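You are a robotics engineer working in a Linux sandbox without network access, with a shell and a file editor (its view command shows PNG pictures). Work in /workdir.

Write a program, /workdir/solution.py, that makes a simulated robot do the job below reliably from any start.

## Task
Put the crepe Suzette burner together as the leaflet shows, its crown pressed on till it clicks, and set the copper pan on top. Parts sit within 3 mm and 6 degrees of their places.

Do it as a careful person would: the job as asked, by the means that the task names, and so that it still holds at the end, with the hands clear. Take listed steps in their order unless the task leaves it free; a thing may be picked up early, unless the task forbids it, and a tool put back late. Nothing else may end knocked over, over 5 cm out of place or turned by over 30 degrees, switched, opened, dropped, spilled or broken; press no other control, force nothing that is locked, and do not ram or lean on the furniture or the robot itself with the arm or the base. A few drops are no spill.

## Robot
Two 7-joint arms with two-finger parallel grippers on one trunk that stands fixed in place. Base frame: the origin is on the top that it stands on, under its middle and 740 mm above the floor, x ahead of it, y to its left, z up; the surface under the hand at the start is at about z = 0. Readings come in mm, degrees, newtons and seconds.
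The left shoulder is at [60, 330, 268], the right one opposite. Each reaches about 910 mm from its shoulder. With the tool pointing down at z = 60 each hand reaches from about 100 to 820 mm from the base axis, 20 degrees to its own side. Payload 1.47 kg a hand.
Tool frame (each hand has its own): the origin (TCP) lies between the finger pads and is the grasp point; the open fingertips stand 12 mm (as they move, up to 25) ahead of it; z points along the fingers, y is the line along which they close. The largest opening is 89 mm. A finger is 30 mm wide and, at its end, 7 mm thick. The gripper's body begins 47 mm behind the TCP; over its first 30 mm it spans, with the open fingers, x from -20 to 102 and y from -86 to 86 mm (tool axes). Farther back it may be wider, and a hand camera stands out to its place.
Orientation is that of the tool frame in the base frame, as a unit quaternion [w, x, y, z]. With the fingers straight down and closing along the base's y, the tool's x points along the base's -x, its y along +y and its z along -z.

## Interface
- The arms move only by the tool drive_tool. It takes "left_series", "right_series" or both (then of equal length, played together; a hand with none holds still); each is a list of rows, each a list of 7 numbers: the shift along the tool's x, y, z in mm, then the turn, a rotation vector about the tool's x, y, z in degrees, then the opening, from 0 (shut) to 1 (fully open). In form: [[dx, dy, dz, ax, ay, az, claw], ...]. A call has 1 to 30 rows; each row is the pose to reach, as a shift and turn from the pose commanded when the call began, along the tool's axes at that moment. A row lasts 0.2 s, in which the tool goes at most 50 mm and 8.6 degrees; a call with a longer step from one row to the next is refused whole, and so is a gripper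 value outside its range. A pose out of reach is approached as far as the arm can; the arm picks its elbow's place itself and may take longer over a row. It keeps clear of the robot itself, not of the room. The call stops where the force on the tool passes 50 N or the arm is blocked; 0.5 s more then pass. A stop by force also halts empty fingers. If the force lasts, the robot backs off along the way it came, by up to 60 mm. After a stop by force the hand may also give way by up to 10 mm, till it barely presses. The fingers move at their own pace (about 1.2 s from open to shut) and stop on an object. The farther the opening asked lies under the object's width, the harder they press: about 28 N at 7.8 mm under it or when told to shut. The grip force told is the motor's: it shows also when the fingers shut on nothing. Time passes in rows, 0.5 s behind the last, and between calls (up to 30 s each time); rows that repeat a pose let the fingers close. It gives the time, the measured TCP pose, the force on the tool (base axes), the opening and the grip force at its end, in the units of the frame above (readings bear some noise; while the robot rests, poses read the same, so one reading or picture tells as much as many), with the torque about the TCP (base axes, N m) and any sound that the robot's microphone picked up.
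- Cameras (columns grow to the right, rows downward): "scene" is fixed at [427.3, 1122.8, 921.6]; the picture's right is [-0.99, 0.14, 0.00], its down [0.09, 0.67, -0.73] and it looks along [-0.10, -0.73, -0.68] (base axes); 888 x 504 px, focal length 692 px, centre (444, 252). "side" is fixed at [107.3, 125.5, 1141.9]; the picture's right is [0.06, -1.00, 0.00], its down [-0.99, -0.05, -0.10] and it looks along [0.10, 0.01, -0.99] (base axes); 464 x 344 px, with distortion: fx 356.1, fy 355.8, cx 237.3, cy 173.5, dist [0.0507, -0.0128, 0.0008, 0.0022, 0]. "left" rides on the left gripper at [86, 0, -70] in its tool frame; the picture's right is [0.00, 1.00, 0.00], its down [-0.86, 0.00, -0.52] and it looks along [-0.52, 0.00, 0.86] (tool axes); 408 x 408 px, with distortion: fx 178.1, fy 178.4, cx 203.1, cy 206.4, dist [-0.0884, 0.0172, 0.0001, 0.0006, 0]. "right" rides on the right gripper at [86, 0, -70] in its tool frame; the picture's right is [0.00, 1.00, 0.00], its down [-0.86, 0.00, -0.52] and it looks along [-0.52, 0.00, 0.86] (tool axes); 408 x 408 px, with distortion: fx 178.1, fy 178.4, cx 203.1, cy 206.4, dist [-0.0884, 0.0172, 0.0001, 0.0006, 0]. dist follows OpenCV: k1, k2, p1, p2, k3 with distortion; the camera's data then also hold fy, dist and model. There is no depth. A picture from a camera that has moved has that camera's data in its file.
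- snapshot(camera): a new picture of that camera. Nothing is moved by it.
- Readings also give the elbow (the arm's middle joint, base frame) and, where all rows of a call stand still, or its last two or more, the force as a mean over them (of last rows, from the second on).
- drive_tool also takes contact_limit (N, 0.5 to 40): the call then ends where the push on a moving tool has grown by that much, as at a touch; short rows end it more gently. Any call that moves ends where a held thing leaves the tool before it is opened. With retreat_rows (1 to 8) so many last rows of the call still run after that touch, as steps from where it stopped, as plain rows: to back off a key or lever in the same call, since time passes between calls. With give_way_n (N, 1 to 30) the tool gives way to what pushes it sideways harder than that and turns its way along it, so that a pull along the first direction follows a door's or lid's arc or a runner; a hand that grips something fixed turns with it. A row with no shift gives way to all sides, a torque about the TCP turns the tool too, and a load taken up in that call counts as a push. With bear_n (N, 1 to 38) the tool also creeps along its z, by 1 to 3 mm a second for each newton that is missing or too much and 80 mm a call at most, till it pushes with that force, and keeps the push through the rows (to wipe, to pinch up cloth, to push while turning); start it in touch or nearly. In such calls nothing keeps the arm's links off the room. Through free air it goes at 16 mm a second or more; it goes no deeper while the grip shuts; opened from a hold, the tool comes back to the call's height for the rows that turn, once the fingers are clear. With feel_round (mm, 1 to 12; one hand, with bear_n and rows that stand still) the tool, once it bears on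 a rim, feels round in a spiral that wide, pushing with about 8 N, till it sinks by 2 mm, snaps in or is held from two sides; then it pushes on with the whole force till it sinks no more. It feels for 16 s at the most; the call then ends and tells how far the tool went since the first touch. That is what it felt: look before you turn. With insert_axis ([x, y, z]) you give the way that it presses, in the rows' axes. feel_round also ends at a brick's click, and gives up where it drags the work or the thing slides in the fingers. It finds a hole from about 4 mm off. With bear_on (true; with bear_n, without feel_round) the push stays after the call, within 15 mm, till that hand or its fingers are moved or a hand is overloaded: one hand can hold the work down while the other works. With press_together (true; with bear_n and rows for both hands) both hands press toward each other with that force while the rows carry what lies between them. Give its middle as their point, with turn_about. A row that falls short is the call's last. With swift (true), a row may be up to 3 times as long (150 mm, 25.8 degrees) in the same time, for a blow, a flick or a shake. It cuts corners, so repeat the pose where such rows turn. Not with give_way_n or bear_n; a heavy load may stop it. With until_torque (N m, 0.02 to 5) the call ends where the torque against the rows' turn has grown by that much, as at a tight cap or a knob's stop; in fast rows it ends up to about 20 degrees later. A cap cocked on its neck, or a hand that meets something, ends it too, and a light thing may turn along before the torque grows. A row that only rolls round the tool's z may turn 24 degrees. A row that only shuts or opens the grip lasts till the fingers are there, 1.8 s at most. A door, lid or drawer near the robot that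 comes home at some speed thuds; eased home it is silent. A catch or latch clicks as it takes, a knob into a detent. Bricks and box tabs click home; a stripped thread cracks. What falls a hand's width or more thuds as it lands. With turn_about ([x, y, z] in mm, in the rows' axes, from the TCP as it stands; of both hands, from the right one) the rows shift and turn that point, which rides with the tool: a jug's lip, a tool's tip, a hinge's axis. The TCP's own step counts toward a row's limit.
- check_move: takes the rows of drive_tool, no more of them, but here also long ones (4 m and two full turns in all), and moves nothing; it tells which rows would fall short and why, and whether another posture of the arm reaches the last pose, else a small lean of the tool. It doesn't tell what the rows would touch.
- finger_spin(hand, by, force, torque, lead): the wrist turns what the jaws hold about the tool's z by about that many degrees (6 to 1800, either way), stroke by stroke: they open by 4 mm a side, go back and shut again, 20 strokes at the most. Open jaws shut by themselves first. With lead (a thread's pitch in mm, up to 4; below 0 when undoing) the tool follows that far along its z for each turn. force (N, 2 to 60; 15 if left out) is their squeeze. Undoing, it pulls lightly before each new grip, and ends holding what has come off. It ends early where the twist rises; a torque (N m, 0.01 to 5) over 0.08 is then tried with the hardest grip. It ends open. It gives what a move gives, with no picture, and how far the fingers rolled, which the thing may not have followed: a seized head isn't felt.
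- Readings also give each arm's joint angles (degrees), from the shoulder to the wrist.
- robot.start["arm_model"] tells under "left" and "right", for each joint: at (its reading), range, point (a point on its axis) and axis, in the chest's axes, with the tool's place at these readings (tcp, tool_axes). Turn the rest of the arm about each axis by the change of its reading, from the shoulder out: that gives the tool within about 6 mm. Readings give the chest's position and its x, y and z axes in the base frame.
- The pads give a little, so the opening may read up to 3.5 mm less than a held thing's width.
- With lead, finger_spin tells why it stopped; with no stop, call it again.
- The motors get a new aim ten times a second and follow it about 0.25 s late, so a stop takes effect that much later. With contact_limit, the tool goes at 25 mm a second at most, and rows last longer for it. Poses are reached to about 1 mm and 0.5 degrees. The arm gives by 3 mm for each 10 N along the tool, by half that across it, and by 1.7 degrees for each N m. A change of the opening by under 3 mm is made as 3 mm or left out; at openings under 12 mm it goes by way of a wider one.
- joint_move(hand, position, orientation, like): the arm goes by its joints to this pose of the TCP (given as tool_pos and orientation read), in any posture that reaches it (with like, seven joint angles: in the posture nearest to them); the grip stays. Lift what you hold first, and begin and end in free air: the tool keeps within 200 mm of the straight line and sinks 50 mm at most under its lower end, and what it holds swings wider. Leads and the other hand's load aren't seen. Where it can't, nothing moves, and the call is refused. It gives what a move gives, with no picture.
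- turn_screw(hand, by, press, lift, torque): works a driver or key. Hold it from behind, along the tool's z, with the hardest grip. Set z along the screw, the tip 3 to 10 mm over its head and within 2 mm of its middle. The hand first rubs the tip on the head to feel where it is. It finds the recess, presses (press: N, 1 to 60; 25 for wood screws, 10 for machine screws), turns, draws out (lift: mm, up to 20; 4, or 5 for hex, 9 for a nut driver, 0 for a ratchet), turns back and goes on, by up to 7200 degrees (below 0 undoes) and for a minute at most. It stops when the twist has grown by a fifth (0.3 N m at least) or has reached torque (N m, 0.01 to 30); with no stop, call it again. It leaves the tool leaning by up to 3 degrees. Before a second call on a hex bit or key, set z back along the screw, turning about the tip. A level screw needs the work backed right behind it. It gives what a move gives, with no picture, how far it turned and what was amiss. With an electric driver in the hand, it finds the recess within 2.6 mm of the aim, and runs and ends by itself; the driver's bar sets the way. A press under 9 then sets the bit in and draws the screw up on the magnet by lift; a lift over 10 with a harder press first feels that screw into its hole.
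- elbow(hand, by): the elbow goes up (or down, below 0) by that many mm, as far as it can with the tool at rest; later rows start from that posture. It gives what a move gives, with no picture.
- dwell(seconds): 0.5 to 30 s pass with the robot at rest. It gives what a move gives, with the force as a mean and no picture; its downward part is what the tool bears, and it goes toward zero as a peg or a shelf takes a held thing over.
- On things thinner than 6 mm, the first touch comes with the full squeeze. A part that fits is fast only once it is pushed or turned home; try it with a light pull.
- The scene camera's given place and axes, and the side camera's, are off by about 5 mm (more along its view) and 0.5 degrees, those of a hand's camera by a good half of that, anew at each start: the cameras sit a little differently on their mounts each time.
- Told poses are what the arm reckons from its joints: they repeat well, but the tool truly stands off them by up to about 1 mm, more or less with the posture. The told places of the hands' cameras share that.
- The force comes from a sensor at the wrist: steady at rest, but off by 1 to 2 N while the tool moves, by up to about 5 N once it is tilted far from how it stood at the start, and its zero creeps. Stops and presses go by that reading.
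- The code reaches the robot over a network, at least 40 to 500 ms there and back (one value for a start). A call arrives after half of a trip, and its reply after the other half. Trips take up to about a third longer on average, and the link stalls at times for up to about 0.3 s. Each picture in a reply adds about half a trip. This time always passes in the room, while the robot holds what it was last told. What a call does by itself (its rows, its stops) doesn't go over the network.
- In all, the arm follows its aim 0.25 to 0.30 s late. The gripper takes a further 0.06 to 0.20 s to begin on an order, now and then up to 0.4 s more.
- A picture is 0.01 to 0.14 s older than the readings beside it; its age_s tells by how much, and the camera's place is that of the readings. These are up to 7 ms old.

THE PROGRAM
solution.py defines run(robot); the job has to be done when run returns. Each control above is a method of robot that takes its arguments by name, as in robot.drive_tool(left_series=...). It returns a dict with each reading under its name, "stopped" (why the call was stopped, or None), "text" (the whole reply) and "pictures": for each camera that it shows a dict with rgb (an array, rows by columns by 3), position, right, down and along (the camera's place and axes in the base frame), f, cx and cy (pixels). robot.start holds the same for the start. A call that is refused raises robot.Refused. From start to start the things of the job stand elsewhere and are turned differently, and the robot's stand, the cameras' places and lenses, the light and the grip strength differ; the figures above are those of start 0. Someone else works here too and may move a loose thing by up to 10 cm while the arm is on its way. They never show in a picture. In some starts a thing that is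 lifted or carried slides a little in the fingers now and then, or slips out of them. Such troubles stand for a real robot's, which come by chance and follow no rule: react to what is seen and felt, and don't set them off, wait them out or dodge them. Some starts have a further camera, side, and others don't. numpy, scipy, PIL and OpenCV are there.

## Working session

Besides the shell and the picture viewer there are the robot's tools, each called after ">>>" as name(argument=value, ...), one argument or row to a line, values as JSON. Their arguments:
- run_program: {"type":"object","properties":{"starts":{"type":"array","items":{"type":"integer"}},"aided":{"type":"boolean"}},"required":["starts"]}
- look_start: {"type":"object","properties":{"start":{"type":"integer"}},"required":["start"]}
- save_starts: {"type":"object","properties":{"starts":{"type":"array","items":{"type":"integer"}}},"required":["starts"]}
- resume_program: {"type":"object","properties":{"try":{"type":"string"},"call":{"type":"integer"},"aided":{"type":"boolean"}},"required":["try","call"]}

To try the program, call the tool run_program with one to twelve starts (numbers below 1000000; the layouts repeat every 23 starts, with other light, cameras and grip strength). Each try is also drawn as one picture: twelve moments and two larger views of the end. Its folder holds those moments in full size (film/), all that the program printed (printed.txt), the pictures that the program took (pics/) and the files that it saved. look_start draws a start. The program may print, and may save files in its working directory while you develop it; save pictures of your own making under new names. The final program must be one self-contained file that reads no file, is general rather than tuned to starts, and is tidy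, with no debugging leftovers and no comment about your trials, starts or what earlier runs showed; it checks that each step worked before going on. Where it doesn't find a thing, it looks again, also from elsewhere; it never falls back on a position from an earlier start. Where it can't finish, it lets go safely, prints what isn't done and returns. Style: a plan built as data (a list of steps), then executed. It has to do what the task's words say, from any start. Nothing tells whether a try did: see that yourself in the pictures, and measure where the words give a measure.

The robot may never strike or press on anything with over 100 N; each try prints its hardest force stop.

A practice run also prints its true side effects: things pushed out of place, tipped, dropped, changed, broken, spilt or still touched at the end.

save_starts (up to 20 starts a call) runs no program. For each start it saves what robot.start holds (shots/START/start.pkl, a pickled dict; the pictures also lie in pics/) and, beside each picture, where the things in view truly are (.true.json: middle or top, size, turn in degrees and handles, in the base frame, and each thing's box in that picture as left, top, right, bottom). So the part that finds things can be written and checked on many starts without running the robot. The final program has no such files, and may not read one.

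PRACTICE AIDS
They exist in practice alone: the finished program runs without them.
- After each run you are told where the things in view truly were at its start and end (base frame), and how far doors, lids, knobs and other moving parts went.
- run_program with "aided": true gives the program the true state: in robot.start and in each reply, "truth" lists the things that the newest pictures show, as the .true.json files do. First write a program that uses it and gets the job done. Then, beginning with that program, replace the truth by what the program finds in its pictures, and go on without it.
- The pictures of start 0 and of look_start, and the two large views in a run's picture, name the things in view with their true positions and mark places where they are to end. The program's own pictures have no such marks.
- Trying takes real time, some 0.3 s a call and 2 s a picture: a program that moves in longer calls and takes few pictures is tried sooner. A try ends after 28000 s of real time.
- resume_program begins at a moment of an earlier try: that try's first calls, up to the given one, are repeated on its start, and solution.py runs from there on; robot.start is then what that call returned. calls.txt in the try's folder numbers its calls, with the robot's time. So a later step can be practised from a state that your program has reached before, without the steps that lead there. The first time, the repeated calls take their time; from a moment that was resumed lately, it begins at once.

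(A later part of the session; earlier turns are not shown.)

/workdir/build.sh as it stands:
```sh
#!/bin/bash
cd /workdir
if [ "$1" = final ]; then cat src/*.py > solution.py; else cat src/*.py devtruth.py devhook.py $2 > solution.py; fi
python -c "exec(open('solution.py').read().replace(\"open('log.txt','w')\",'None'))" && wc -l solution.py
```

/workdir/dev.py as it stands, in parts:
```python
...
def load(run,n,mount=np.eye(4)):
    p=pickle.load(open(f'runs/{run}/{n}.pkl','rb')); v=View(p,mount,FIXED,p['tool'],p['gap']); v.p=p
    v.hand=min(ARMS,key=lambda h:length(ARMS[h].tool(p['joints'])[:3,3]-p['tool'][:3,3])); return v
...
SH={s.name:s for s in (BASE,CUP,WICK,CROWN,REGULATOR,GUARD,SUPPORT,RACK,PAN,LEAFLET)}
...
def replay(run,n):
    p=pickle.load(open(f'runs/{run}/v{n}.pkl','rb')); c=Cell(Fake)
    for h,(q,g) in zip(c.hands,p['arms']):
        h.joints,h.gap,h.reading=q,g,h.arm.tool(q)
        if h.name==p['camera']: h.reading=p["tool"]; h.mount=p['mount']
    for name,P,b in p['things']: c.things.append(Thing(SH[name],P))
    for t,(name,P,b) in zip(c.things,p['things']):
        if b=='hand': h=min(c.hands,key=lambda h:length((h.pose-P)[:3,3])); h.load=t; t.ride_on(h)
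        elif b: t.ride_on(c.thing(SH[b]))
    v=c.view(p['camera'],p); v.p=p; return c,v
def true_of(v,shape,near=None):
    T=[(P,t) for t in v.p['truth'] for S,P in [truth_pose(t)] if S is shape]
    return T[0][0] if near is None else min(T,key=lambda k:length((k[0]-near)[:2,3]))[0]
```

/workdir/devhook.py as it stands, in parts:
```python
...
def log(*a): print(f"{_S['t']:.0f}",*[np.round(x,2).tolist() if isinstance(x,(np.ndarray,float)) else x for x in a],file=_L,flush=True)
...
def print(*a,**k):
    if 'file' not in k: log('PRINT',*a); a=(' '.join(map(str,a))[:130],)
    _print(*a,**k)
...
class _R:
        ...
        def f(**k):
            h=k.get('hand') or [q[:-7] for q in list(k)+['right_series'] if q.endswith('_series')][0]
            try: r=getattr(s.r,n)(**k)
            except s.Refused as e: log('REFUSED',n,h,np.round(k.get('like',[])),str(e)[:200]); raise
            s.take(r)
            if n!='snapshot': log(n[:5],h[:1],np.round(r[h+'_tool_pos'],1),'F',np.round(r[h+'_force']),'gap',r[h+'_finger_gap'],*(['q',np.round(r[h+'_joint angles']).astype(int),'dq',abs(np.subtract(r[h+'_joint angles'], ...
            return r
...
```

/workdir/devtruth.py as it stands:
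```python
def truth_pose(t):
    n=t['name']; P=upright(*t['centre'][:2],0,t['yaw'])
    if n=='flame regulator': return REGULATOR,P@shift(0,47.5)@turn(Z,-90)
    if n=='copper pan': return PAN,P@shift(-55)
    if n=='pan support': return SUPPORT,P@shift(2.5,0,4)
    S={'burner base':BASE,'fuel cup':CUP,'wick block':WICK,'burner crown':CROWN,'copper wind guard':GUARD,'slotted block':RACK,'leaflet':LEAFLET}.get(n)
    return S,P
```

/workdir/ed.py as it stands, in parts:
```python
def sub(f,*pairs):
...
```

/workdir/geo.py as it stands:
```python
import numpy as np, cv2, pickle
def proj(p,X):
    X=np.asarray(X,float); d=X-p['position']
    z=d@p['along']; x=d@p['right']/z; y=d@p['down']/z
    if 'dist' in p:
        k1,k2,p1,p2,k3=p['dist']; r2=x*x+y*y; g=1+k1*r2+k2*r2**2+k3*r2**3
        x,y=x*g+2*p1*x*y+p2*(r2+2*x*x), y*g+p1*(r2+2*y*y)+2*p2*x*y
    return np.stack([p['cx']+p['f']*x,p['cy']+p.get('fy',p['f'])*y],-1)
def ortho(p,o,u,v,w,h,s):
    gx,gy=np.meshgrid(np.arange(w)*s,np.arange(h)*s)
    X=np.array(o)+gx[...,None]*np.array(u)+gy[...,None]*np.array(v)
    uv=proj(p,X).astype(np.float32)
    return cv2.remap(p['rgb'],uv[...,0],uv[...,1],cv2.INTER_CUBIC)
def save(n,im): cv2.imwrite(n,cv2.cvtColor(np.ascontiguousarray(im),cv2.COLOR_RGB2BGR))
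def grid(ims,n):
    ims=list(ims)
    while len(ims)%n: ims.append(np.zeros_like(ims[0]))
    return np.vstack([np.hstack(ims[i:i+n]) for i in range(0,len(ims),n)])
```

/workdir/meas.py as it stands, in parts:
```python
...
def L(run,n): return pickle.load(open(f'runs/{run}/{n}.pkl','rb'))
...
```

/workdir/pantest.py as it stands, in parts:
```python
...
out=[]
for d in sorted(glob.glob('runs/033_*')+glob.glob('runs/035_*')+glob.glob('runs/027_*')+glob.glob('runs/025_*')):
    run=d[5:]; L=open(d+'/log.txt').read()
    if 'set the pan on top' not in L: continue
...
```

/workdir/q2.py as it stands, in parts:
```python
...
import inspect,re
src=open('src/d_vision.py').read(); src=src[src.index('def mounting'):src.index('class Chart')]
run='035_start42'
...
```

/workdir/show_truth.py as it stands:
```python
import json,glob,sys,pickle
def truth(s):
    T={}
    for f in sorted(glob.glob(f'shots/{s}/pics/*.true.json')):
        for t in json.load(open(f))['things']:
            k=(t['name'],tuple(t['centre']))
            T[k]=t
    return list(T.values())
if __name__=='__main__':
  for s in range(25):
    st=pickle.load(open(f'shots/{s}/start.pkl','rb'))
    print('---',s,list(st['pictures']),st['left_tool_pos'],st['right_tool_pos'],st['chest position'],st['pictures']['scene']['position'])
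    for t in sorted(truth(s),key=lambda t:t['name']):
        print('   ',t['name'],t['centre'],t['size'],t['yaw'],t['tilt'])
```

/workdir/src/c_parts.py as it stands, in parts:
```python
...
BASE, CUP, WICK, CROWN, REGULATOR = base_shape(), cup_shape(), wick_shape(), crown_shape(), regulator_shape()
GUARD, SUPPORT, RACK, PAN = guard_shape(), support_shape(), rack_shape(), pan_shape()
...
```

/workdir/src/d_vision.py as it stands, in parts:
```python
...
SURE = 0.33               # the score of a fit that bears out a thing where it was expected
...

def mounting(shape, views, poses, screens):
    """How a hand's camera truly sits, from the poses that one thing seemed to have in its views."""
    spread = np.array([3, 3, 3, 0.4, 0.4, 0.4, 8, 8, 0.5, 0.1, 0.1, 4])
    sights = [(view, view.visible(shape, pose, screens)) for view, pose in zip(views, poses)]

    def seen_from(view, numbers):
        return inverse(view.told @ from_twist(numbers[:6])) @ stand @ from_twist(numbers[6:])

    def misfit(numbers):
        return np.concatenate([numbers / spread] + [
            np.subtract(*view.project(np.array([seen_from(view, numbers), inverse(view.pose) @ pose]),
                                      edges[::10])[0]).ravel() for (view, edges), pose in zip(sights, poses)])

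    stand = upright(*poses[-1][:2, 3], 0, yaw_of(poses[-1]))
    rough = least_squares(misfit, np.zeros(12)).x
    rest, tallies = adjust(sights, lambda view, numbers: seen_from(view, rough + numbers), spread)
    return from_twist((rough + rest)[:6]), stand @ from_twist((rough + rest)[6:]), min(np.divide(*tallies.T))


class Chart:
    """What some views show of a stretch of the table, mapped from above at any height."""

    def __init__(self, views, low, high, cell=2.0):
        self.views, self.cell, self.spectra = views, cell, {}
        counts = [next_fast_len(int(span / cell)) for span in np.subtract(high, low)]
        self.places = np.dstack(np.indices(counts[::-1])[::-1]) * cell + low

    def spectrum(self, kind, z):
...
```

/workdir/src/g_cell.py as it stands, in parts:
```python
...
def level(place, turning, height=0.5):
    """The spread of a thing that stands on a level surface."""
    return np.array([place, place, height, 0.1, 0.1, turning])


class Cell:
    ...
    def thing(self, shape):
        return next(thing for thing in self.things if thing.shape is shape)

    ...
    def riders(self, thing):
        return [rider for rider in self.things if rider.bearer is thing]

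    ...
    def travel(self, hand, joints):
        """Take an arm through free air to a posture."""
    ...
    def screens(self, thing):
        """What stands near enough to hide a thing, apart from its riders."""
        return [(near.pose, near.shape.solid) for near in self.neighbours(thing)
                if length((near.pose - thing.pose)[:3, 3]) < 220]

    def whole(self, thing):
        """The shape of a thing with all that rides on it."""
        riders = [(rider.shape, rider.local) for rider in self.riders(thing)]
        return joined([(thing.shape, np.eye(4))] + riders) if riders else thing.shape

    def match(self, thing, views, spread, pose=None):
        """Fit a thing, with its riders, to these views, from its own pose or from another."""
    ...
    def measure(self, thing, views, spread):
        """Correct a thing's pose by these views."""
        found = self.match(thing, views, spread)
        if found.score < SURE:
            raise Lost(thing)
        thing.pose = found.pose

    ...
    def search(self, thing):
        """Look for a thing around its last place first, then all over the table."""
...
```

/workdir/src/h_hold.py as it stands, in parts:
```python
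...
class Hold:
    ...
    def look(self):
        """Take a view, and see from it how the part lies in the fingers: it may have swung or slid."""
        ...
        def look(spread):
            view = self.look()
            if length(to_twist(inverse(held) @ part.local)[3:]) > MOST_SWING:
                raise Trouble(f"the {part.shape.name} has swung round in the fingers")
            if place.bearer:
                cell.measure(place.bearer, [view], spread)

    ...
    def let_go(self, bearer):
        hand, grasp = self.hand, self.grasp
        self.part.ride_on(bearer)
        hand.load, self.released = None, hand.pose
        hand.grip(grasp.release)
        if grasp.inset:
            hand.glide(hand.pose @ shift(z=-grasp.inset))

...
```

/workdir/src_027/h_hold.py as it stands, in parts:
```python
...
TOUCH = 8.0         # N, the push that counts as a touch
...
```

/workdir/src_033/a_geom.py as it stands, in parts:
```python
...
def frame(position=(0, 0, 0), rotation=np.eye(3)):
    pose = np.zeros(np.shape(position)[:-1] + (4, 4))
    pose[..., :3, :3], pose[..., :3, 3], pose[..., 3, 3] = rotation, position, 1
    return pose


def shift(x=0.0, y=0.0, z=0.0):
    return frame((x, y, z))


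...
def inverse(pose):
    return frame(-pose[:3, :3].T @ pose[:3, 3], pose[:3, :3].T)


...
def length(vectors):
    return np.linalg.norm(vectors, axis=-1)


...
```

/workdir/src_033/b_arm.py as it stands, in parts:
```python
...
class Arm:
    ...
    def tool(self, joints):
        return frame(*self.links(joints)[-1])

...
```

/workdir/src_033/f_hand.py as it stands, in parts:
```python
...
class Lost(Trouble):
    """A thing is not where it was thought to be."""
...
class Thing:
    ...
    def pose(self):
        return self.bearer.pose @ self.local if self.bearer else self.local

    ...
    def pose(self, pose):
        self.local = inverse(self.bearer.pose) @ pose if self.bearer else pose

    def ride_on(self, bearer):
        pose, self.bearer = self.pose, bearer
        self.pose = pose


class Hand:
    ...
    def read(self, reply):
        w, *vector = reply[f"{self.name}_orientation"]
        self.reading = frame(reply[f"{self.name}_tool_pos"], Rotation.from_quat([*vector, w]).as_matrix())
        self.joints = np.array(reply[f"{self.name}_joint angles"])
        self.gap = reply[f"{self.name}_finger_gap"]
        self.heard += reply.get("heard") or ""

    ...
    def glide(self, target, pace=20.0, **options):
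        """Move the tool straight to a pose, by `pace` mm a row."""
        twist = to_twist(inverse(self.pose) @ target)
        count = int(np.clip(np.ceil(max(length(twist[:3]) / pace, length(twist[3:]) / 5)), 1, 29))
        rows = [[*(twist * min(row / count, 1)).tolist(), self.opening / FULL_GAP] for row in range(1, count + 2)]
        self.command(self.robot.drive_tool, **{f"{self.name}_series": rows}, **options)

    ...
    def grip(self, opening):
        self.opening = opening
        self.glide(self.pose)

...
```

```bash
cd /workdir; cat > q3.py <<'E'
exec(open('dev.py').read())
import re
src=open('src/d_vision.py').read(); src=src[src.index('def mounting'):src.index('class Chart')]
VAR=['3, 3, 3, 0.4, 0.4, 0.4, 8, 8, 0.5, 0.1, 0.1, 4','3, 3, 3, 0.4, 0.4, 0.4, 8, 8, 0.15, 0.1, 0.1, 4','2, 2, 3, 0.2, 0.2, 0.2, 8, 8, 0.15, 0.05, 0.05, 4','2, 2, 3, 0.1, 0.1, 0.1, 8, 8, 0.15, 0.03, 0.03, 4']
out=[]
for d in sorted(glob.glob('runs/033_*')+glob.glob('runs/027_*'))[int(sys.argv[1])::2]:
    run=d[5:]; L=open(d+'/log.txt').read().split('\n')
    for i,l in enumerate(L):
        if ' mount ' not in l: continue
        F=[re.search(r'fit (\w+) v\[(\d+)\]',m) for m in L[max(i-40,0):i]]; F=[(m[1],int(m[2])) for m in F if m][-5:]
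        name=F[-1][0]; S=[s for k,s in SH.items() if k.endswith(name)][0]; V=[];P=[]
        for nm,n in F:
            c,v=replay(run,n)
            if nm!=name or not np.allclose(v.p['mount'],np.eye(4)): continue
            b=c.thing(S); V.append(v); P.append(c.match(b,[v],(5,5,4,.5,.5,3)).pose); cam=v.p['camera']
        M=[]
        for var in VAR:
            exec(src.replace(VAR[0],var),globals()); M.append(mounting(c.whole(b),V,P,c.screens(b))[0])
        later=sorted({(int(m[2]),m[1]) for m in [re.search(r'fit (base|cup|wick|crown|guard|regulator) v\[(\d+)\] s0.[5-9]',k) for k in L[i:]] if m}); R=[]
        for n,nm in later:
            p=pickle.load(open(f'runs/{run}/v{n}.pkl','rb'))
            if p['camera']!=cam or len(R)>=10: continue
            c,v=replay(run,n); S=[s for k,s in SH.items() if k.endswith(nm) or k.startswith(nm)][0]; b=c.thing(S)
            if b.bearer or (n%2): continue
            try: T=true_of(v,S)
            except Exception: continue
            if length((T-b.pose)[:2,3])>8: continue
            r=[]
            for m in M:
                v.pose=v.told@m; f=c.match(b,[v],level(2,1,1.5)); t=v.tool[:2,X]/length(v.tool[:2,X]); e=(f.pose-T)[:3,3]
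                r+=[e[:2]@t,e[0]*t[1]-e[1]*t[0],e[2]]
            R.append(r)
        if R: print(run,cam[0],name,len(R),np.mean(R,0).round(1),flush=True); out+=R
out=np.array(out); print('mean',out.mean(0),'\nrms ',np.sqrt((out**2).mean(0)))
E
(python q3.py 0 > o0.txt 2>&1 & python q3.py 1 > o1.txt 2>&1; wait); cat o0.txt o1.txt
```

```text
027_start27 l crown 10 [ 0.1  0.2  0.3  0.1  0.2  0.6  0.1  0.   0.5  0.  -0.   0.2]
027_start27 r base 6 [-0.1 -0.1 -0.1 -0.  -0.1 -0.1 -0.  -0.1 -0.1  0.  -0.2 -0. ]
027_start33 r guard 6 [-0.5 -0.6 -0.2 -0.5 -0.6 -0.  -0.5 -0.6  0.1 -0.5 -0.8 -0.1]
027_start33 l base 10 [-0.5 -0.9 -0.3 -0.5 -0.9 -0.3 -0.5 -0.9 -0.3 -0.5 -1.  -0.3]
027_start35 r base 9 [ 0.  -0.2  0.3  0.1 -0.2  0.1  0.1 -0.2  0.1  0.1 -0.3  0.1]
027_start35 l base 8 [-0.2 -0.4 -0.3 -0.1 -0.4 -0.  -0.1 -0.4 -0.1 -0.1 -0.4 -0.1]
027_start37 l base 10 [-0.1 -0.2 -0.5 -0.1 -0.2 -0.4 -0.1 -0.2 -0.3 -0.1 -0.4 -0.3]
033_start41 l block 10 [-0.1  0.   0.3 -0.1  0.1  0.2 -0.   0.1  0.2  0.1  0.3  0.3]
033_start41 r base 6 [-0.3 -0.6  0.1 -0.3 -0.6  0.1 -0.4 -0.6  0.1 -0.3 -0.6  0.1]
033_start43 l base 10 [ 0.5  0.  -0.2  0.5  0.  -0.1  0.5 -0.  -0.1  0.5 -0.  -0.1]
033_start43 r base 1 [ 0.4 -0.1  0.1  0.4  0.1  0.3  0.4  0.1  0.3  0.4  0.   0.3]
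033_start45 l base 10 [-0.1  1.2 -0.6 -0.1  1.2 -0.4 -0.1  1.2 -0.4 -0.1  1.2 -0.3]
033_start45 r base 3 [ 0.2  0.2  0.3  0.3  0.1 -0.   0.3  0.1  0.   0.3  0.1  0. ]
033_start47 l base 10 [ 0.2  0.3 -0.6  0.2  0.3 -0.5  0.2  0.4 -0.4  0.2  0.5 -0.5]
033_start47 r base 3 [ 0.3  0.1  1.6  0.3 -0.1  1.3  0.3 -0.1  1.3  0.3 -0.1  1.3]
mean [-0.04 -0.04 -0.09 -0.02 -0.04 -0.03 -0.02 -0.05 -0.02 -0.02 -0.08 -0.05] 
rms  [0.78 0.79 0.74 0.76 0.79 0.7  0.75 0.8  0.67 0.73 0.86 0.66]
027_start30 l base 10 [ 0.   0.6  0.3  0.1  0.6 -0.   0.1  0.5 -0.   0.   0.5 -0. ]
027_start36 l regulator 9 [-0.1  0.   0.8 -0.1  0.   0.7 -0.1  0.1  0.7 -0.1  0.1  1. ]
027_start36 r base 2 [-0.1 -0.6  1.1 -0.1 -0.6  0.6 -0.1 -0.6  0.6 -0.2 -0.5  0.6]
027_start38 r base 10 [-0.1  0.3  0.9 -0.1  0.3  0.5 -0.1  0.3  0.6 -0.   0.2  0.7]
Traceback (most recent call last):
  File "/workdir/q3.py", line 18, in <module>
    exec(src.replace(VAR[0],var),globals()); M.append(mounting(c.whole(b),V,P,c.screens(b))[0])
                                                      ~~~~~~~~^^^^^^^^^^^^^^^^^^^^^^^^^^^^^
  File "<string>", line 16, in mounting
  File "<string>", line 912, in adjust
  File "<string>", line 886, in seek
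  File "<string>", line 750, in sample
cv2.error: OpenCV(4.12.0) /io/opencv/modules/imgproc/src/imgwarp.cpp:1703: error: (-215:Assertion failed) !_map1.empty() in function 'remap'
```

```bash
cd /workdir; cat ed.py; python - <<'E'
from ed import sub
sub('d','[3, 3, 3, 0.4, 0.4, 0.4, 8, 8, 0.5, 0.1, 0.1, 4]','[2, 2, 3, 0.2, 0.2, 0.2, 8, 8, 0.15, 0.05, 0.05, 4]')
sub('g','''    def seating(self, part, views):''','''    def anchor(self, thing, views):
        """Shift each view till it shows a thing just where it is thought to stand: each posture has its own error."""
        for view in views:
            found = self.match(thing, [view], level(2, 1, SAG))
            if found.score < SURE:
                raise Lost(thing)
            view.pose = frame((thing.pose - found.pose)[:3, 3]) @ view.pose

    def seating(self, part, views):''',
'''FAIR_COST = 25.0
''','''SAG = 2.0                     # an arm may stand this much higher or lower than it reckons
FAIR_COST = 25.0
''')
sub('h','look(level(3, 2))','look(level(3, 2, SAG))','look(level(1, 0.7))','look(level(1, 0.7, SAG))',
('''        cell.travel(hand, self.put.joints)
        cell.look(hand.name)''',None),'''        cell.travel(hand, self.put.joints)
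        cell.anchor(part.bearer, [cell.look(hand.name)])
        for back in (grasp.inset, 0):
            hand.glide(self.released @ shift(z=-back), contact_limit=TOUCH)
        if length((hand.pose - self.released)[:3, 3]) < 4:
            hand.grip(0)
            hand.glide(shift(z=5) @ self.released, pace=3)
            hand.glide(shift(*offset, 5) @ self.released, pace=3)
            hand.glide(shift(*offset, -5) @ self.released, pace=2, contact_limit=TOUCH / 2)
            part.pose = shift(*offset) @ part.pose
        self.let_go(part.bearer)
''')
sub('i','cell.measure(base, views, level(1, 0.7))','cell.anchor(base, views)',
'[:3, 3] * (1, 1, 0))','[:2, 3])')
E
sed -n '/def shift_by/,$p' src/h_hold.py
```

```text
def sub(f,*pairs):
    p='/workdir/'+f if '.' in f else [k for k in __import__('glob').glob('/workdir/src/*.py') if k.split('/')[-1].startswith(f+'_')][0]
    s=open(p).read()
    for a,b in zip(pairs[::2],pairs[1::2]):
        if isinstance(a,tuple):
            i=s.index(a[0]); j=s.index(a[1],i) if a[1] else len(s); s=s[:i]+b+s[j:]
        else:
            assert s.count(a)==1,(s.count(a),a); s=s.replace(a,b)
    open(p,'w').write(s)
    def shift_by(self, offset):
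        """Take the part again just as it was let go, if it still lies so, and set it down a little further on."""
        cell, hand, part, grasp = self.cell, self.hand, self.part, self.grasp
        if self.released is None or length((self.released - part.pose @ grasp.tool)[:3, 3]) > 8:
            return
        cell.travel(hand, self.put.joints)
        cell.anchor(part.bearer, [cell.look(hand.name)])
        for back in (grasp.inset, 0):
            hand.glide(self.released @ shift(z=-back), contact_limit=TOUCH)
        if length((hand.pose - self.released)[:3, 3]) < 4:
            hand.grip(0)
            hand.glide(shift(z=5) @ self.released, pace=3)
            hand.glide(shift(*offset, 5) @ self.released, pace=3)
            hand.glide(shift(*offset, -5) @ self.released, pace=2, contact_limit=TOUCH / 2)
            part.pose = shift(*offset) @ part.pose
        self.let_go(part.bearer)
```

```bash
cd /workdir; python - <<'E'
from ed import sub
sub('g',('    def anchor(','    def seating'),'''    def anchored(self, thing, views):
        """The views that show a thing, each shifted to show it just where it is thought to stand."""
        shown = []
        for view in views:
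            found = self.match(thing, [view], level(2, 1, SAG))
            view.pose = frame((thing.pose - found.pose)[:3, 3]) @ view.pose
            shown += [view] * (found.score > SURE)
        if not shown:
            raise Lost(thing)
        return shown

'''.replace("[view] * (found.score > SURE)","[view] if found.score > SURE else []"))
sub('h','cell.anchor(','cell.anchored(')
sub('i','cell.anchor(base, views)','views = cell.anchored(base, views)')
E
cat > q4.py <<'E'
exec(open('dev.py').read())
import re
R={}
for d in sorted(glob.glob('runs/033_*'))[int(sys.argv[1])::2]:
    run=d[5:]; L=open(d+'/log.txt').read()
    for a,b_,nm in re.findall(r'fit base v\[(\d+), (\d+)\].*\n.* fit (\w+) v\[\1, \2\]',L):
        row=[]
        for new in (0,1):
            c,v2=replay(run,int(b_)); _,v1=replay(run,int(a)); S=[s for k,s in SH.items() if k.endswith(nm) or k.startswith(nm)][-1]
            if nm=='pan': S=PAN
            b=c.thing(BASE); parts=[t for t in c.riders(b) if t.shape is S]
            part=min(parts,key=lambda t:length(t.pose[:2,3]-v2.tool[:2,3])); part.ride_on(None); V=[v1,v2]; b0=b.pose
            if new: V=c.anchored(b,V)
            else: c.measure(b,V,level(1,.7))
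            part.pose=b.pose@inverse(b0)@part.pose; part.ride_on(b); f=c.seating(part,V)
            try: T=true_of(v2,S,part.pose)-true_of(v2,BASE)
            except Exception: break
            e=((f.pose-b.pose)-T)[:3,3]; t=v2.tool[:2,X]/length(v2.tool[:2,X]); row+=[e[:2]@t,e[0]*t[1]-e[1]*t[0],e[2],f.score]
        if len(row)==8: R.setdefault(nm,[]).append(row)
pickle.dump(R,open(f'o{sys.argv[1]}.pkl','wb'))
E
(python q4.py 0 > o0.txt 2>&1 & python q4.py 1 > o1.txt 2>&1; wait); cat o0.txt o1.txt; python - <<'E'
import pickle,numpy as np
np.set_printoptions(suppress=True,precision=2,linewidth=200)
A,B=[pickle.load(open(f'/workdir/o{i}.pkl','rb')) for i in (0,1)]
for k in A:
    r=np.array(A[k]+B.get(k,[])); print(k,len(r),'\n mean',r.mean(0),'\n rms ',np.sqrt((r**2).mean(0)),'\n max ',abs(r).max(0),'min score',r[:,[3,7]].min(0))
E
```

```text
Traceback (most recent call last):
  File "/workdir/q4.py", line 12, in <module>
    part=min(parts,key=lambda t:length(t.pose[:2,3]-v2.tool[:2,3])); part.ride_on(None); V=[v1,v2]; b0=b.pose
ValueError: min() iterable argument is empty
Traceback (most recent call last):
  File "/workdir/q4.py", line 12, in <module>
    part=min(parts,key=lambda t:length(t.pose[:2,3]-v2.tool[:2,3])); part.ride_on(None); V=[v1,v2]; b0=b.pose
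ValueError: min() iterable argument is emptyTraceback (most recent call last):
  File "<stdin>", line 3, in <module>
FileNotFoundError: [Errno 2] No such file or directory: '/workdir/o0.pkl'
```

```bash
cd /workdir; sed -i "s/            part=min(parts/            if not parts: break\n            part=min(parts/" q4.py
(python q4.py 0 > o0.txt 2>&1 & python q4.py 1 > o1.txt 2>&1; wait); cat o0.txt o1.txt; cat > q4s.py <<'E'
import pickle,numpy as np
np.set_printoptions(suppress=True,precision=2,linewidth=200)
A,B=[pickle.load(open(f'/workdir/o{i}.pkl','rb')) for i in (0,1)]
for k in A:
    r=np.array(A[k]+B.get(k,[])); print(k,len(r),'\n mean',r.mean(0),'\n rms ',np.sqrt((r**2).mean(0)),'\n max ',abs(r).max(0),'min score',r[:,[3,7]].min(0))
E
python q4s.py
```

```text
Traceback (most recent call last):
  File "/workdir/q4.py", line 15, in <module>
    else: c.measure(b,V,level(1,.7))
          ~~~~~~~~~^^^^^^^^^^^^^^^^^
  File "<string>", line 390, in measure
Lost: the burner base is not where it was
Traceback (most recent call last):
  File "/workdir/q4.py", line 15, in <module>
    else: c.measure(b,V,level(1,.7))
          ~~~~~~~~~^^^^^^^^^^^^^^^^^
  File "<string>", line 390, in measure
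Lost: the burner base is not where it wasTraceback (most recent call last):
  File "/workdir/q4s.py", line 3, in <module>
    A,B=[pickle.load(open(f'/workdir/o{i}.pkl','rb')) for i in (0,1)]
                     ~~~~^^^^^^^^^^^^^^^^^^^^^^^^^^^
FileNotFoundError: [Errno 2] No such file or directory: '/workdir/o0.pkl'
```

```bash
cd /workdir; python - <<'E'
from ed import sub
sub('q4.py','''            if new: V=c.anchored(b,V)
            else: c.measure(b,V,level(1,.7))
''','''            try:
                if new: V=c.anchored(b,V)
                else: c.measure(b,V,level(1,.7))
            except Lost: print(run,nm,a,new,'lost'); continue
''')
E
(python q4.py 0 > o0.txt 2>&1 & python q4.py 1 > o1.txt 2>&1; wait); cat o0.txt o1.txt; python q4s.py
```

```text
033_start41 pan 114 0 lost
033_start41 pan 114 1 lost
033_start43 pan 115 1 lost
033_start45 pan 112 0 lost
033_start45 pan 112 1 lost
033_start47 pan 115 0 lost
033_start47 pan 115 1 lost
033_start42 pan 113 0 lost
033_start42 pan 113 1 lost
033_start44 pan 110 0 lost
033_start44 pan 110 1 lost
033_start46 pan 108 0 lost
033_start46 pan 108 1 lost
033_start57 pan 110 0 lost
033_start57 pan 110 1 lost
cup 8 
 mean [ 0.13 -0.11 24.49  0.8   0.04 -0.1  24.38  0.8 ] 
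 rms  [ 0.62  0.29 24.49  0.8   0.62  0.26 24.38  0.8 ] 
 max  [ 0.81  0.45 24.93  0.85  0.91  0.43 24.62  0.88] min score [0.71 0.72]
crown 8 
 mean [ 0.06 -0.07 51.02  0.73 -0.07 -0.08 50.95  0.75] 
 rms  [ 0.73  0.35 51.02  0.74  0.73  0.34 50.95  0.76] 
 max  [ 1.2   0.93 51.68  0.85  1.26  0.89 51.58  0.86] min score [0.6  0.61]
regulator 8 
 mean [ 0.03  0.13 64.8   0.76  0.03  0.12 64.73  0.78] 
 rms  [ 0.31  0.7  64.8   0.77  0.35  0.69 64.73  0.78] 
 max  [ 0.51  1.04 65.05  0.88  0.5   1.03 64.99  0.88] min score [0.64 0.67]
guard 8 
 mean [ 0.11  0.01 16.1   0.68  0.07  0.03 16.06  0.7 ] 
 rms  [ 0.44  0.7  16.1   0.69  0.4   0.7  16.07  0.71] 
 max  [ 0.68  1.04 16.55  0.79  0.61  1.08 16.59  0.81] min score [0.56 0.59]
support 24 
 mean [-0.42  0.02 65.65  0.7  -0.47  0.01 65.58  0.7 ] 
 rms  [ 0.79  0.54 65.65  0.71  0.89  0.56 65.58  0.71] 
 max  [ 1.72  1.08 65.99  0.82  2.21  1.09 66.09  0.82] min score [0.45 0.46]
```

```bash
cd /workdir; python mkres.py 033_start42 98; ./build.sh dev res.py
```

```text
2382 solution.py
```

>>> resume_program(
  try="033_start42",
  call=246,
  aided=true,
)

```text
start 42: the program ran to its end; ended at 576 s after 73 calls; force stops 0; side effects: none; picture: runs/036_start42/film.png
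truly, at the start (base frame, mm): burner base middle [177.0, 119.0, 36.0], turned -168.0 degrees; fuel cup middle [574.0, 434.0, 18.0], turned 92.0 degrees; wick block middle [252.0, 329.0, 27.0], turned -27.0 degrees; flame regulator middle [367.0, -23.0, 8.0], turned -14.0 degrees; copper wind guard middle [187.0, -96.0, 42.0], turned 66.0 degrees; pan support middle [344.0, 292.0, 29.0], turned -53.0 degrees; pan support middle [380.0, 319.0, 29.0], turned -53.0 degrees; pan support middle [416.0, 346.0, 29.0], turned -53.0 degrees; copper pan middle [313.0, -364.0, 22.0], turned -163.0 degrees; burner crown middle [114.0, 509.0, 7.0], turned -100.0 degrees; leaflet middle [621.0, 18.0, 133.0], turned -92.0 degrees; slotted block middle [381.0, 317.0, 8.0], turned -53.0 degrees
truly, at the end (base frame, mm): burner base middle [177.0, 119.0, 36.0], turned -168.0 degrees; wick block middle [177.0, 120.0, 55.0], turned -59.0 degrees; flame regulator middle [167.0, 166.0, 72.0], turned -168.0 degrees; copper wind guard middle [178.0, 118.0, 58.0], turned -167.0 degrees; pan support middle [191.0, 63.0, 95.0], turned -77.0 degrees; pan support middle [124.0, 135.0, 95.0], turned 163.0 degrees; pan support middle [219.0, 156.0, 95.0], turned 44.0 degrees; copper pan middle [125.0, 108.0, 134.0], turned -169.0 degrees; burner crown middle [178.0, 119.0, 57.0], turned -148.0 degrees; slotted block middle [381.0, 317.0, 8.0], turned -53.0 degrees; leaflet middle [621.0, 18.0, 133.0], turned -92.0 degrees
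```

```bash
cd /workdir; cut -c1-200 runs/036_start42/log.txt | awk '/fit pan v\[[0-9]*\] /{n++; next} !/plain/' | sed -n '14,100p'
```

```text
467   fit base v[4] s0.67 e1373 d[1.3, 0.3, -2.5, -0.0, 0.1, 0.4] err[-0.6 0.3 z-2.5/0.0 y1.4 t0.1/0] 0.5s
471 joint r [226.4, 15.6, 239.3] F [0.0, 0.0, 0.0] gap 88.8 q [62, -10, -2, 125, 8, 74, 31] dq 5.27  
473 joint r [148.8, 96.1, 185.1] F [0.0, 0.0, 0.0] gap 88.8 q [69, -4, 9, 128, 0, 55, 38] dq 9.2  
473   fit base v[5] s0.68 e1502 d[-0.9, 0.9, -2.2, -0.3, -0.1, 0.2] err[1.7 0.2 z-2.2/0.0 y1.2 t0.3/0] 0.5s
473   mount [-2.21, 2.24, -1.71, -0.09, 0.52, -0.25] score 0.6 err[0.4 -0.4 z0.2/0.0 y1.8 t0.1/0]
477 drive r [149.0, 96.2, 185.3] F [0.0, 0.0, 0.0] gap 12.4  
479 joint r [512.6, -148.5, 244.9] F [-1.0, 0.0, 1.0] gap 12.4 q [27, -16, -9, 146, -57, 10, -5] dq 1.89  
481 joint r [376.1, -323.1, 216.7] F [-0.0, 0.0, 1.0] gap 12.4 q [-18, -28, -24, 166, -112, -37, -49] dq 0.52  
483 joint r [313.6, -419.7, 137.8] F [0.0, 0.0, 0.0] gap 12.4 q [-29, 10, -32, 144, -131, -60, -63] dq 3.08  
488 drive r [298.0, -438.9, 54.0] F [0.0, 0.0, 1.0] gap 12.4  
488   fit pan v[6, 7] s0.57 e1298 d[-1.5, 0.4, 0.3, 0.0, 0.1, -0.2] err[-1.2 -0.1 z0.3/0.0 y0.6 t0.1/0] 0.1s
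491 drive r [310.6, -422.5, 28.0] F [0.0, 0.0, 1.0] gap 12.4  
493 drive r [311.2, -421.6, 28.9] F [2.0, 2.0, 4.0] gap 4.4  
493   held z 0.11 off [1.3, -1.0, 1.9, -0.8, -0.4, -1.0]
495 drive r [310.8, -422.0, 56.3] F [1.0, 0.0, -4.0] gap 4.4  
495   held z 26.33 off [1.4, -1.1, 2.1, -0.4, -0.6, -1.4]
499 joint r [357.8, -378.2, 48.6] F [0.0, 0.0, -4.0] gap 4.4 q [-37, 20, -16, 156, -100, -46, -82] dq 0.4  
500 joint r [334.1, -254.0, 49.2] F [0.0, -0.0, -4.0] gap 4.4 q [-28, 16, -6, 166, -92, -41, -90] dq 0.8  
501 joint r [323.7, -170.4, 48.9] F [1.0, 0.0, -4.0] gap 4.4 q [-23, 15, 11, 170, -74, -38, -95] dq 2.02  
503 joint r [309.7, -78.6, 113.2] F [1.0, 0.0, -4.0] gap 4.4 q [-16, -11, 34, 171, -65, -33, -58] dq 2.47  
505 joint r [261.4, -0.7, 153.1] F [0.0, 0.0, -4.0] gap 4.4 q [-12, -29, 50, 162, -80, -31, -10] dq 2.89  
507 joint r [250.5, 26.0, 152.8] F [0.0, 0.0, -4.0] gap 4.4 q [-15, -40, 64, 152, -96, -27, 33] dq 2.15  
508 joint r [118.4, 46.7, 190.7] F [0.0, 0.0, -4.0] gap 4.4 q [1, -61, 62, 146, -111, -44, 64] dq 0.7  
508   held z 160.87 off [1.7, -1.4, 2.5, -0.7, -1.7, -1.3]
508   fit base v[10] s0.52 e591 d[-0.2, -3.0, 3.1, -0.0, 0.0, 0.4] err[-0.2 2.6 z3.1/0.0 y2.1 t0.1/0] 0.5s
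512 drive r [120.3, 49.4, 161.2] F [0.0, -0.0, -4.0] gap 4.4  
512   held z 130.28 off [1.7, -1.6, 2.5, -0.8, -1.8, -1.2]
512   fit base v[11] s0.53 e456 d[0.4, 0.3, 3.1, 0.0, 0.0, -0.2] err[-0.6 2.2 z3.1/0.0 y2.0 t0.0/0] 0.4s
516 drive r [119.0, 50.9, 143.9] F [-0.0, 0.0, -1.0] gap 4.0 STOP stopped in row 9 (right hand): the force on the tool changed 
516   held z 117.01 off [2.1, -2.0, 0.4, -1.6, -3.6, -0.8]
519 drive r [119.1, 50.9, 143.9] F [0.0, -0.0, 1.0] gap 12.0  
520 drive r [105.9, 33.0, 170.0] F [0.0, 0.0, 1.0] gap 12.0  
522 drive r [105.9, 33.4, 190.5] F [0.0, 0.0, 1.0] gap 12.0  
524 joint r [223.6, 77.2, 251.3] F [-0.0, 0.0, 0.0] gap 12.0 q [-22, -62, 62, 131, -112, -50, -4] dq 2.13  
526 joint r [134.9, 48.3, 209.6] F [0.0, 0.0, 1.0] gap 12.0 q [-29, -56, 71, 124, -119, -73, -39] dq 2.56  
529 joint r [394.0, -4.7, 207.1] F [-0.0, 1.0, 1.0] gap 12.0 q [-39, -48, 72, 135, -115, -24, -99] dq 1.53  
531 joint r [353.0, 160.7, 423.1] F [-0.0, 1.0, 1.0] gap 12.0 q [9, -20, 45, 126, -62, 9, -39] dq 0.6  
533 joint r [217.8, 193.8, 209.3] F [0.0, -0.0, 0.0] gap 12.0 q [57, 6, 18, 117, -8, 43, 20] dq 0.5  
536 joint r [255.9, 92.0, 210.6] F [-0.0, 0.0, 0.0] gap 12.0 q [52, 0, 13, 120, 0, 60, 85] dq 12.8  
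536   fit base v[13] s0.55 e287 d[0.8, -0.7, 2.5, -0.0, -0.0, 0.6] err[-1.5 2.7 z2.5/0.0 y2.5 t0.0/0] 0.6s
536   fit base v[14] s0.55 e232 d[-2.3, 4.5, 0.4, -0.0, -0.0, 0.6] err[2.7 -1.6 z0.4/0.0 y2.6 t0.0/0] 0.7s
536   fit base v[15] s0.54 e206 d[1.3, 4.3, 0.1, 0.0, 0.0, -0.8] err[-0.8 -2.3 z0.1/0.0 y1.2 t0.0/0] 0.7s
536   fit pan v[13, 14, 15] s0.58 e1086 d[-1.7, -0.1, 0.1, -0.5, 0.4, -1.1] err[-0.8 2.3 z115.2/112.0 y0.8 t0.6/0] 0.3s
536   fit pan v[13, 14, 15] s0.58 e1089 d[-1.8, -0.1, 0.3, -0.4, 0.3, -0.9] err[-0.7 2.3 z115.4/112.0 y1.1 t0.5/0] 0.3s
536   fit pan v[13, 14, 15] s0.54 e1084 d[-1.5, 0.0, 0.1, -0.0, -0.0, -0.6] err[-0.9 2.1 z115.2/112.0 y1.4 t0.0/0] 0.2s
536 MISFIT pan [1.43, 0.32, 0.1] err[-0.9 2.1 z115.2/112.0 y1.4 t0.0/0] err[-0.6 2.2 z3.1/0.0 y2.0 t0.0/0]
541 joint r [263.9, 86.7, 447.4] F [-0.0, 1.0, 1.0] gap 12.0 q [29, -44, 34, 143, -46, 17, 75] dq 0.97  
543 joint r [230.3, -1.9, 272.8] F [-0.0, 2.0, 1.0] gap 12.0 q [8, -86, 54, 165, -95, -22, 66] dq 2.01  
544 joint r [118.8, 47.0, 191.2] F [0.0, 0.0, 1.0] gap 12.0 q [0, -62, 62, 146, -110, -45, 64] dq 0.47  
544   fit base v[16] s0.51 e927 d[1.2, 0.3, 4.6, 0.0, 0.1, -0.6] err[-1.6 1.6 z4.6/0.0 y1.4 t0.1/0] 0.9s
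548 drive r [107.0, 33.3, 169.6] F [0.0, 0.0, 1.0] gap 12.0  
550 drive r [118.6, 50.2, 144.1] F [0.0, 0.0, 1.0] gap 12.0  
552 drive r [118.5, 50.5, 144.3] F [0.0, 1.0, 1.0] gap 4.4  
553 drive r [119.6, 51.0, 147.3] F [0.0, 0.0, -4.0] gap 4.4  
554 drive r [117.7, 50.0, 149.1] F [0.0, 0.0, -4.0] gap 4.4  
556 drive r [117.7, 50.5, 143.4] F [0.0, -0.0, 1.0] gap 4.4 STOP stopped in row 7 (right hand): the force on the tool changed 
558 drive r [117.6, 50.5, 143.3] F [0.0, 0.0, 1.0] gap 12.0  
559 drive r [104.6, 32.6, 169.3] F [0.0, -0.0, 1.0] gap 12.0  
560 drive r [104.1, 32.4, 190.5] F [0.0, 0.0, 1.0] gap 12.0  
563 joint r [215.8, 76.3, 248.1] F [0.0, 0.0, 1.0] gap 12.0 q [-20, -62, 62, 132, -111, -50, 0] dq 1.65  
565 joint r [135.1, 48.6, 209.6] F [0.0, -0.0, 0.0] gap 12.0 q [-29, -56, 71, 124, -119, -73, -38] dq 2.36  
568 joint r [395.1, -4.7, 208.4] F [-1.0, 1.0, 1.0] gap 12.0 q [-39, -48, 71, 135, -114, -24, -99] dq 1.02  
570 joint r [353.8, 160.1, 424.2] F [0.0, 1.0, 1.0] gap 12.0 q [9, -21, 44, 126, -63, 9, -38] dq 1.62  
572 joint r [217.8, 193.8, 209.8] F [0.0, -0.0, 1.0] gap 12.0 q [56, 6, 18, 117, -8, 42, 20] dq 0.4  
575 joint r [255.4, 92.2, 210.0] F [0.0, 0.0, 0.0] gap 12.0 q [52, 0, 13, 120, 0, 60, 85] dq 12.8  
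575   fit base v[17] s0.55 e285 d[0.6, -0.5, 2.5, 0.0, -0.1, 0.3] err[-1.3 2.5 z2.5/0.0 y2.3 t0.1/0] 0.7s
575   fit base v[18] s0.59 e231 d[-2.7, 4.4, 0.8, -0.0, -0.0, 0.6] err[3.1 -1.4 z0.8/0.0 y2.6 t0.0/0] 0.6s
575   fit base v[19] s0.53 e215 d[1.2, 4.3, 0.3, 0.0, -0.0, -1.0] err[-0.7 -2.3 z0.3/0.0 y1.0 t0.0/0] 0.7s
575   fit pan v[17, 18, 19] s0.56 e1080 d[-0.8, -0.2, -0.1, -0.6, 0.6, -1.0] err[-1.8 3.1 z115.1/112.0 y1.4 t0.8/0] 0.2s
575   fit pan v[17, 18, 19] s0.57 e1078 d[-0.8, -0.2, -0.0, -0.5, 0.7, -1.1] err[-1.8 3.1 z115.1/112.0 y1.3 t0.8/0] 0.3s
575   fit pan v[17, 18, 19] s0.53 e1075 d[-0.7, -0.1, -0.1, 0.0, 0.0, -0.2] err[-1.9 3.0 z115.1/112.0 y2.1 t0.0/0] 0.3s
575 MISFIT pan [0.66, 0.25, 0.04] err[-1.9 3.0 z115.1/112.0 y2.1 t0.0/0] err[-0.6 2.2 z3.1/0.0 y2.0 t0.0/0]
575 DONE pan [-0.8, -0.0, 0.0, -0.0, -0.1, -0.8] err[-1.9 3.0 z115.1/112.0 y2.1 t0.0/0] 
```

```bash
cd /workdir; ./build.sh dev; cp -r src src_037
```

```text
2369 solution.py
```

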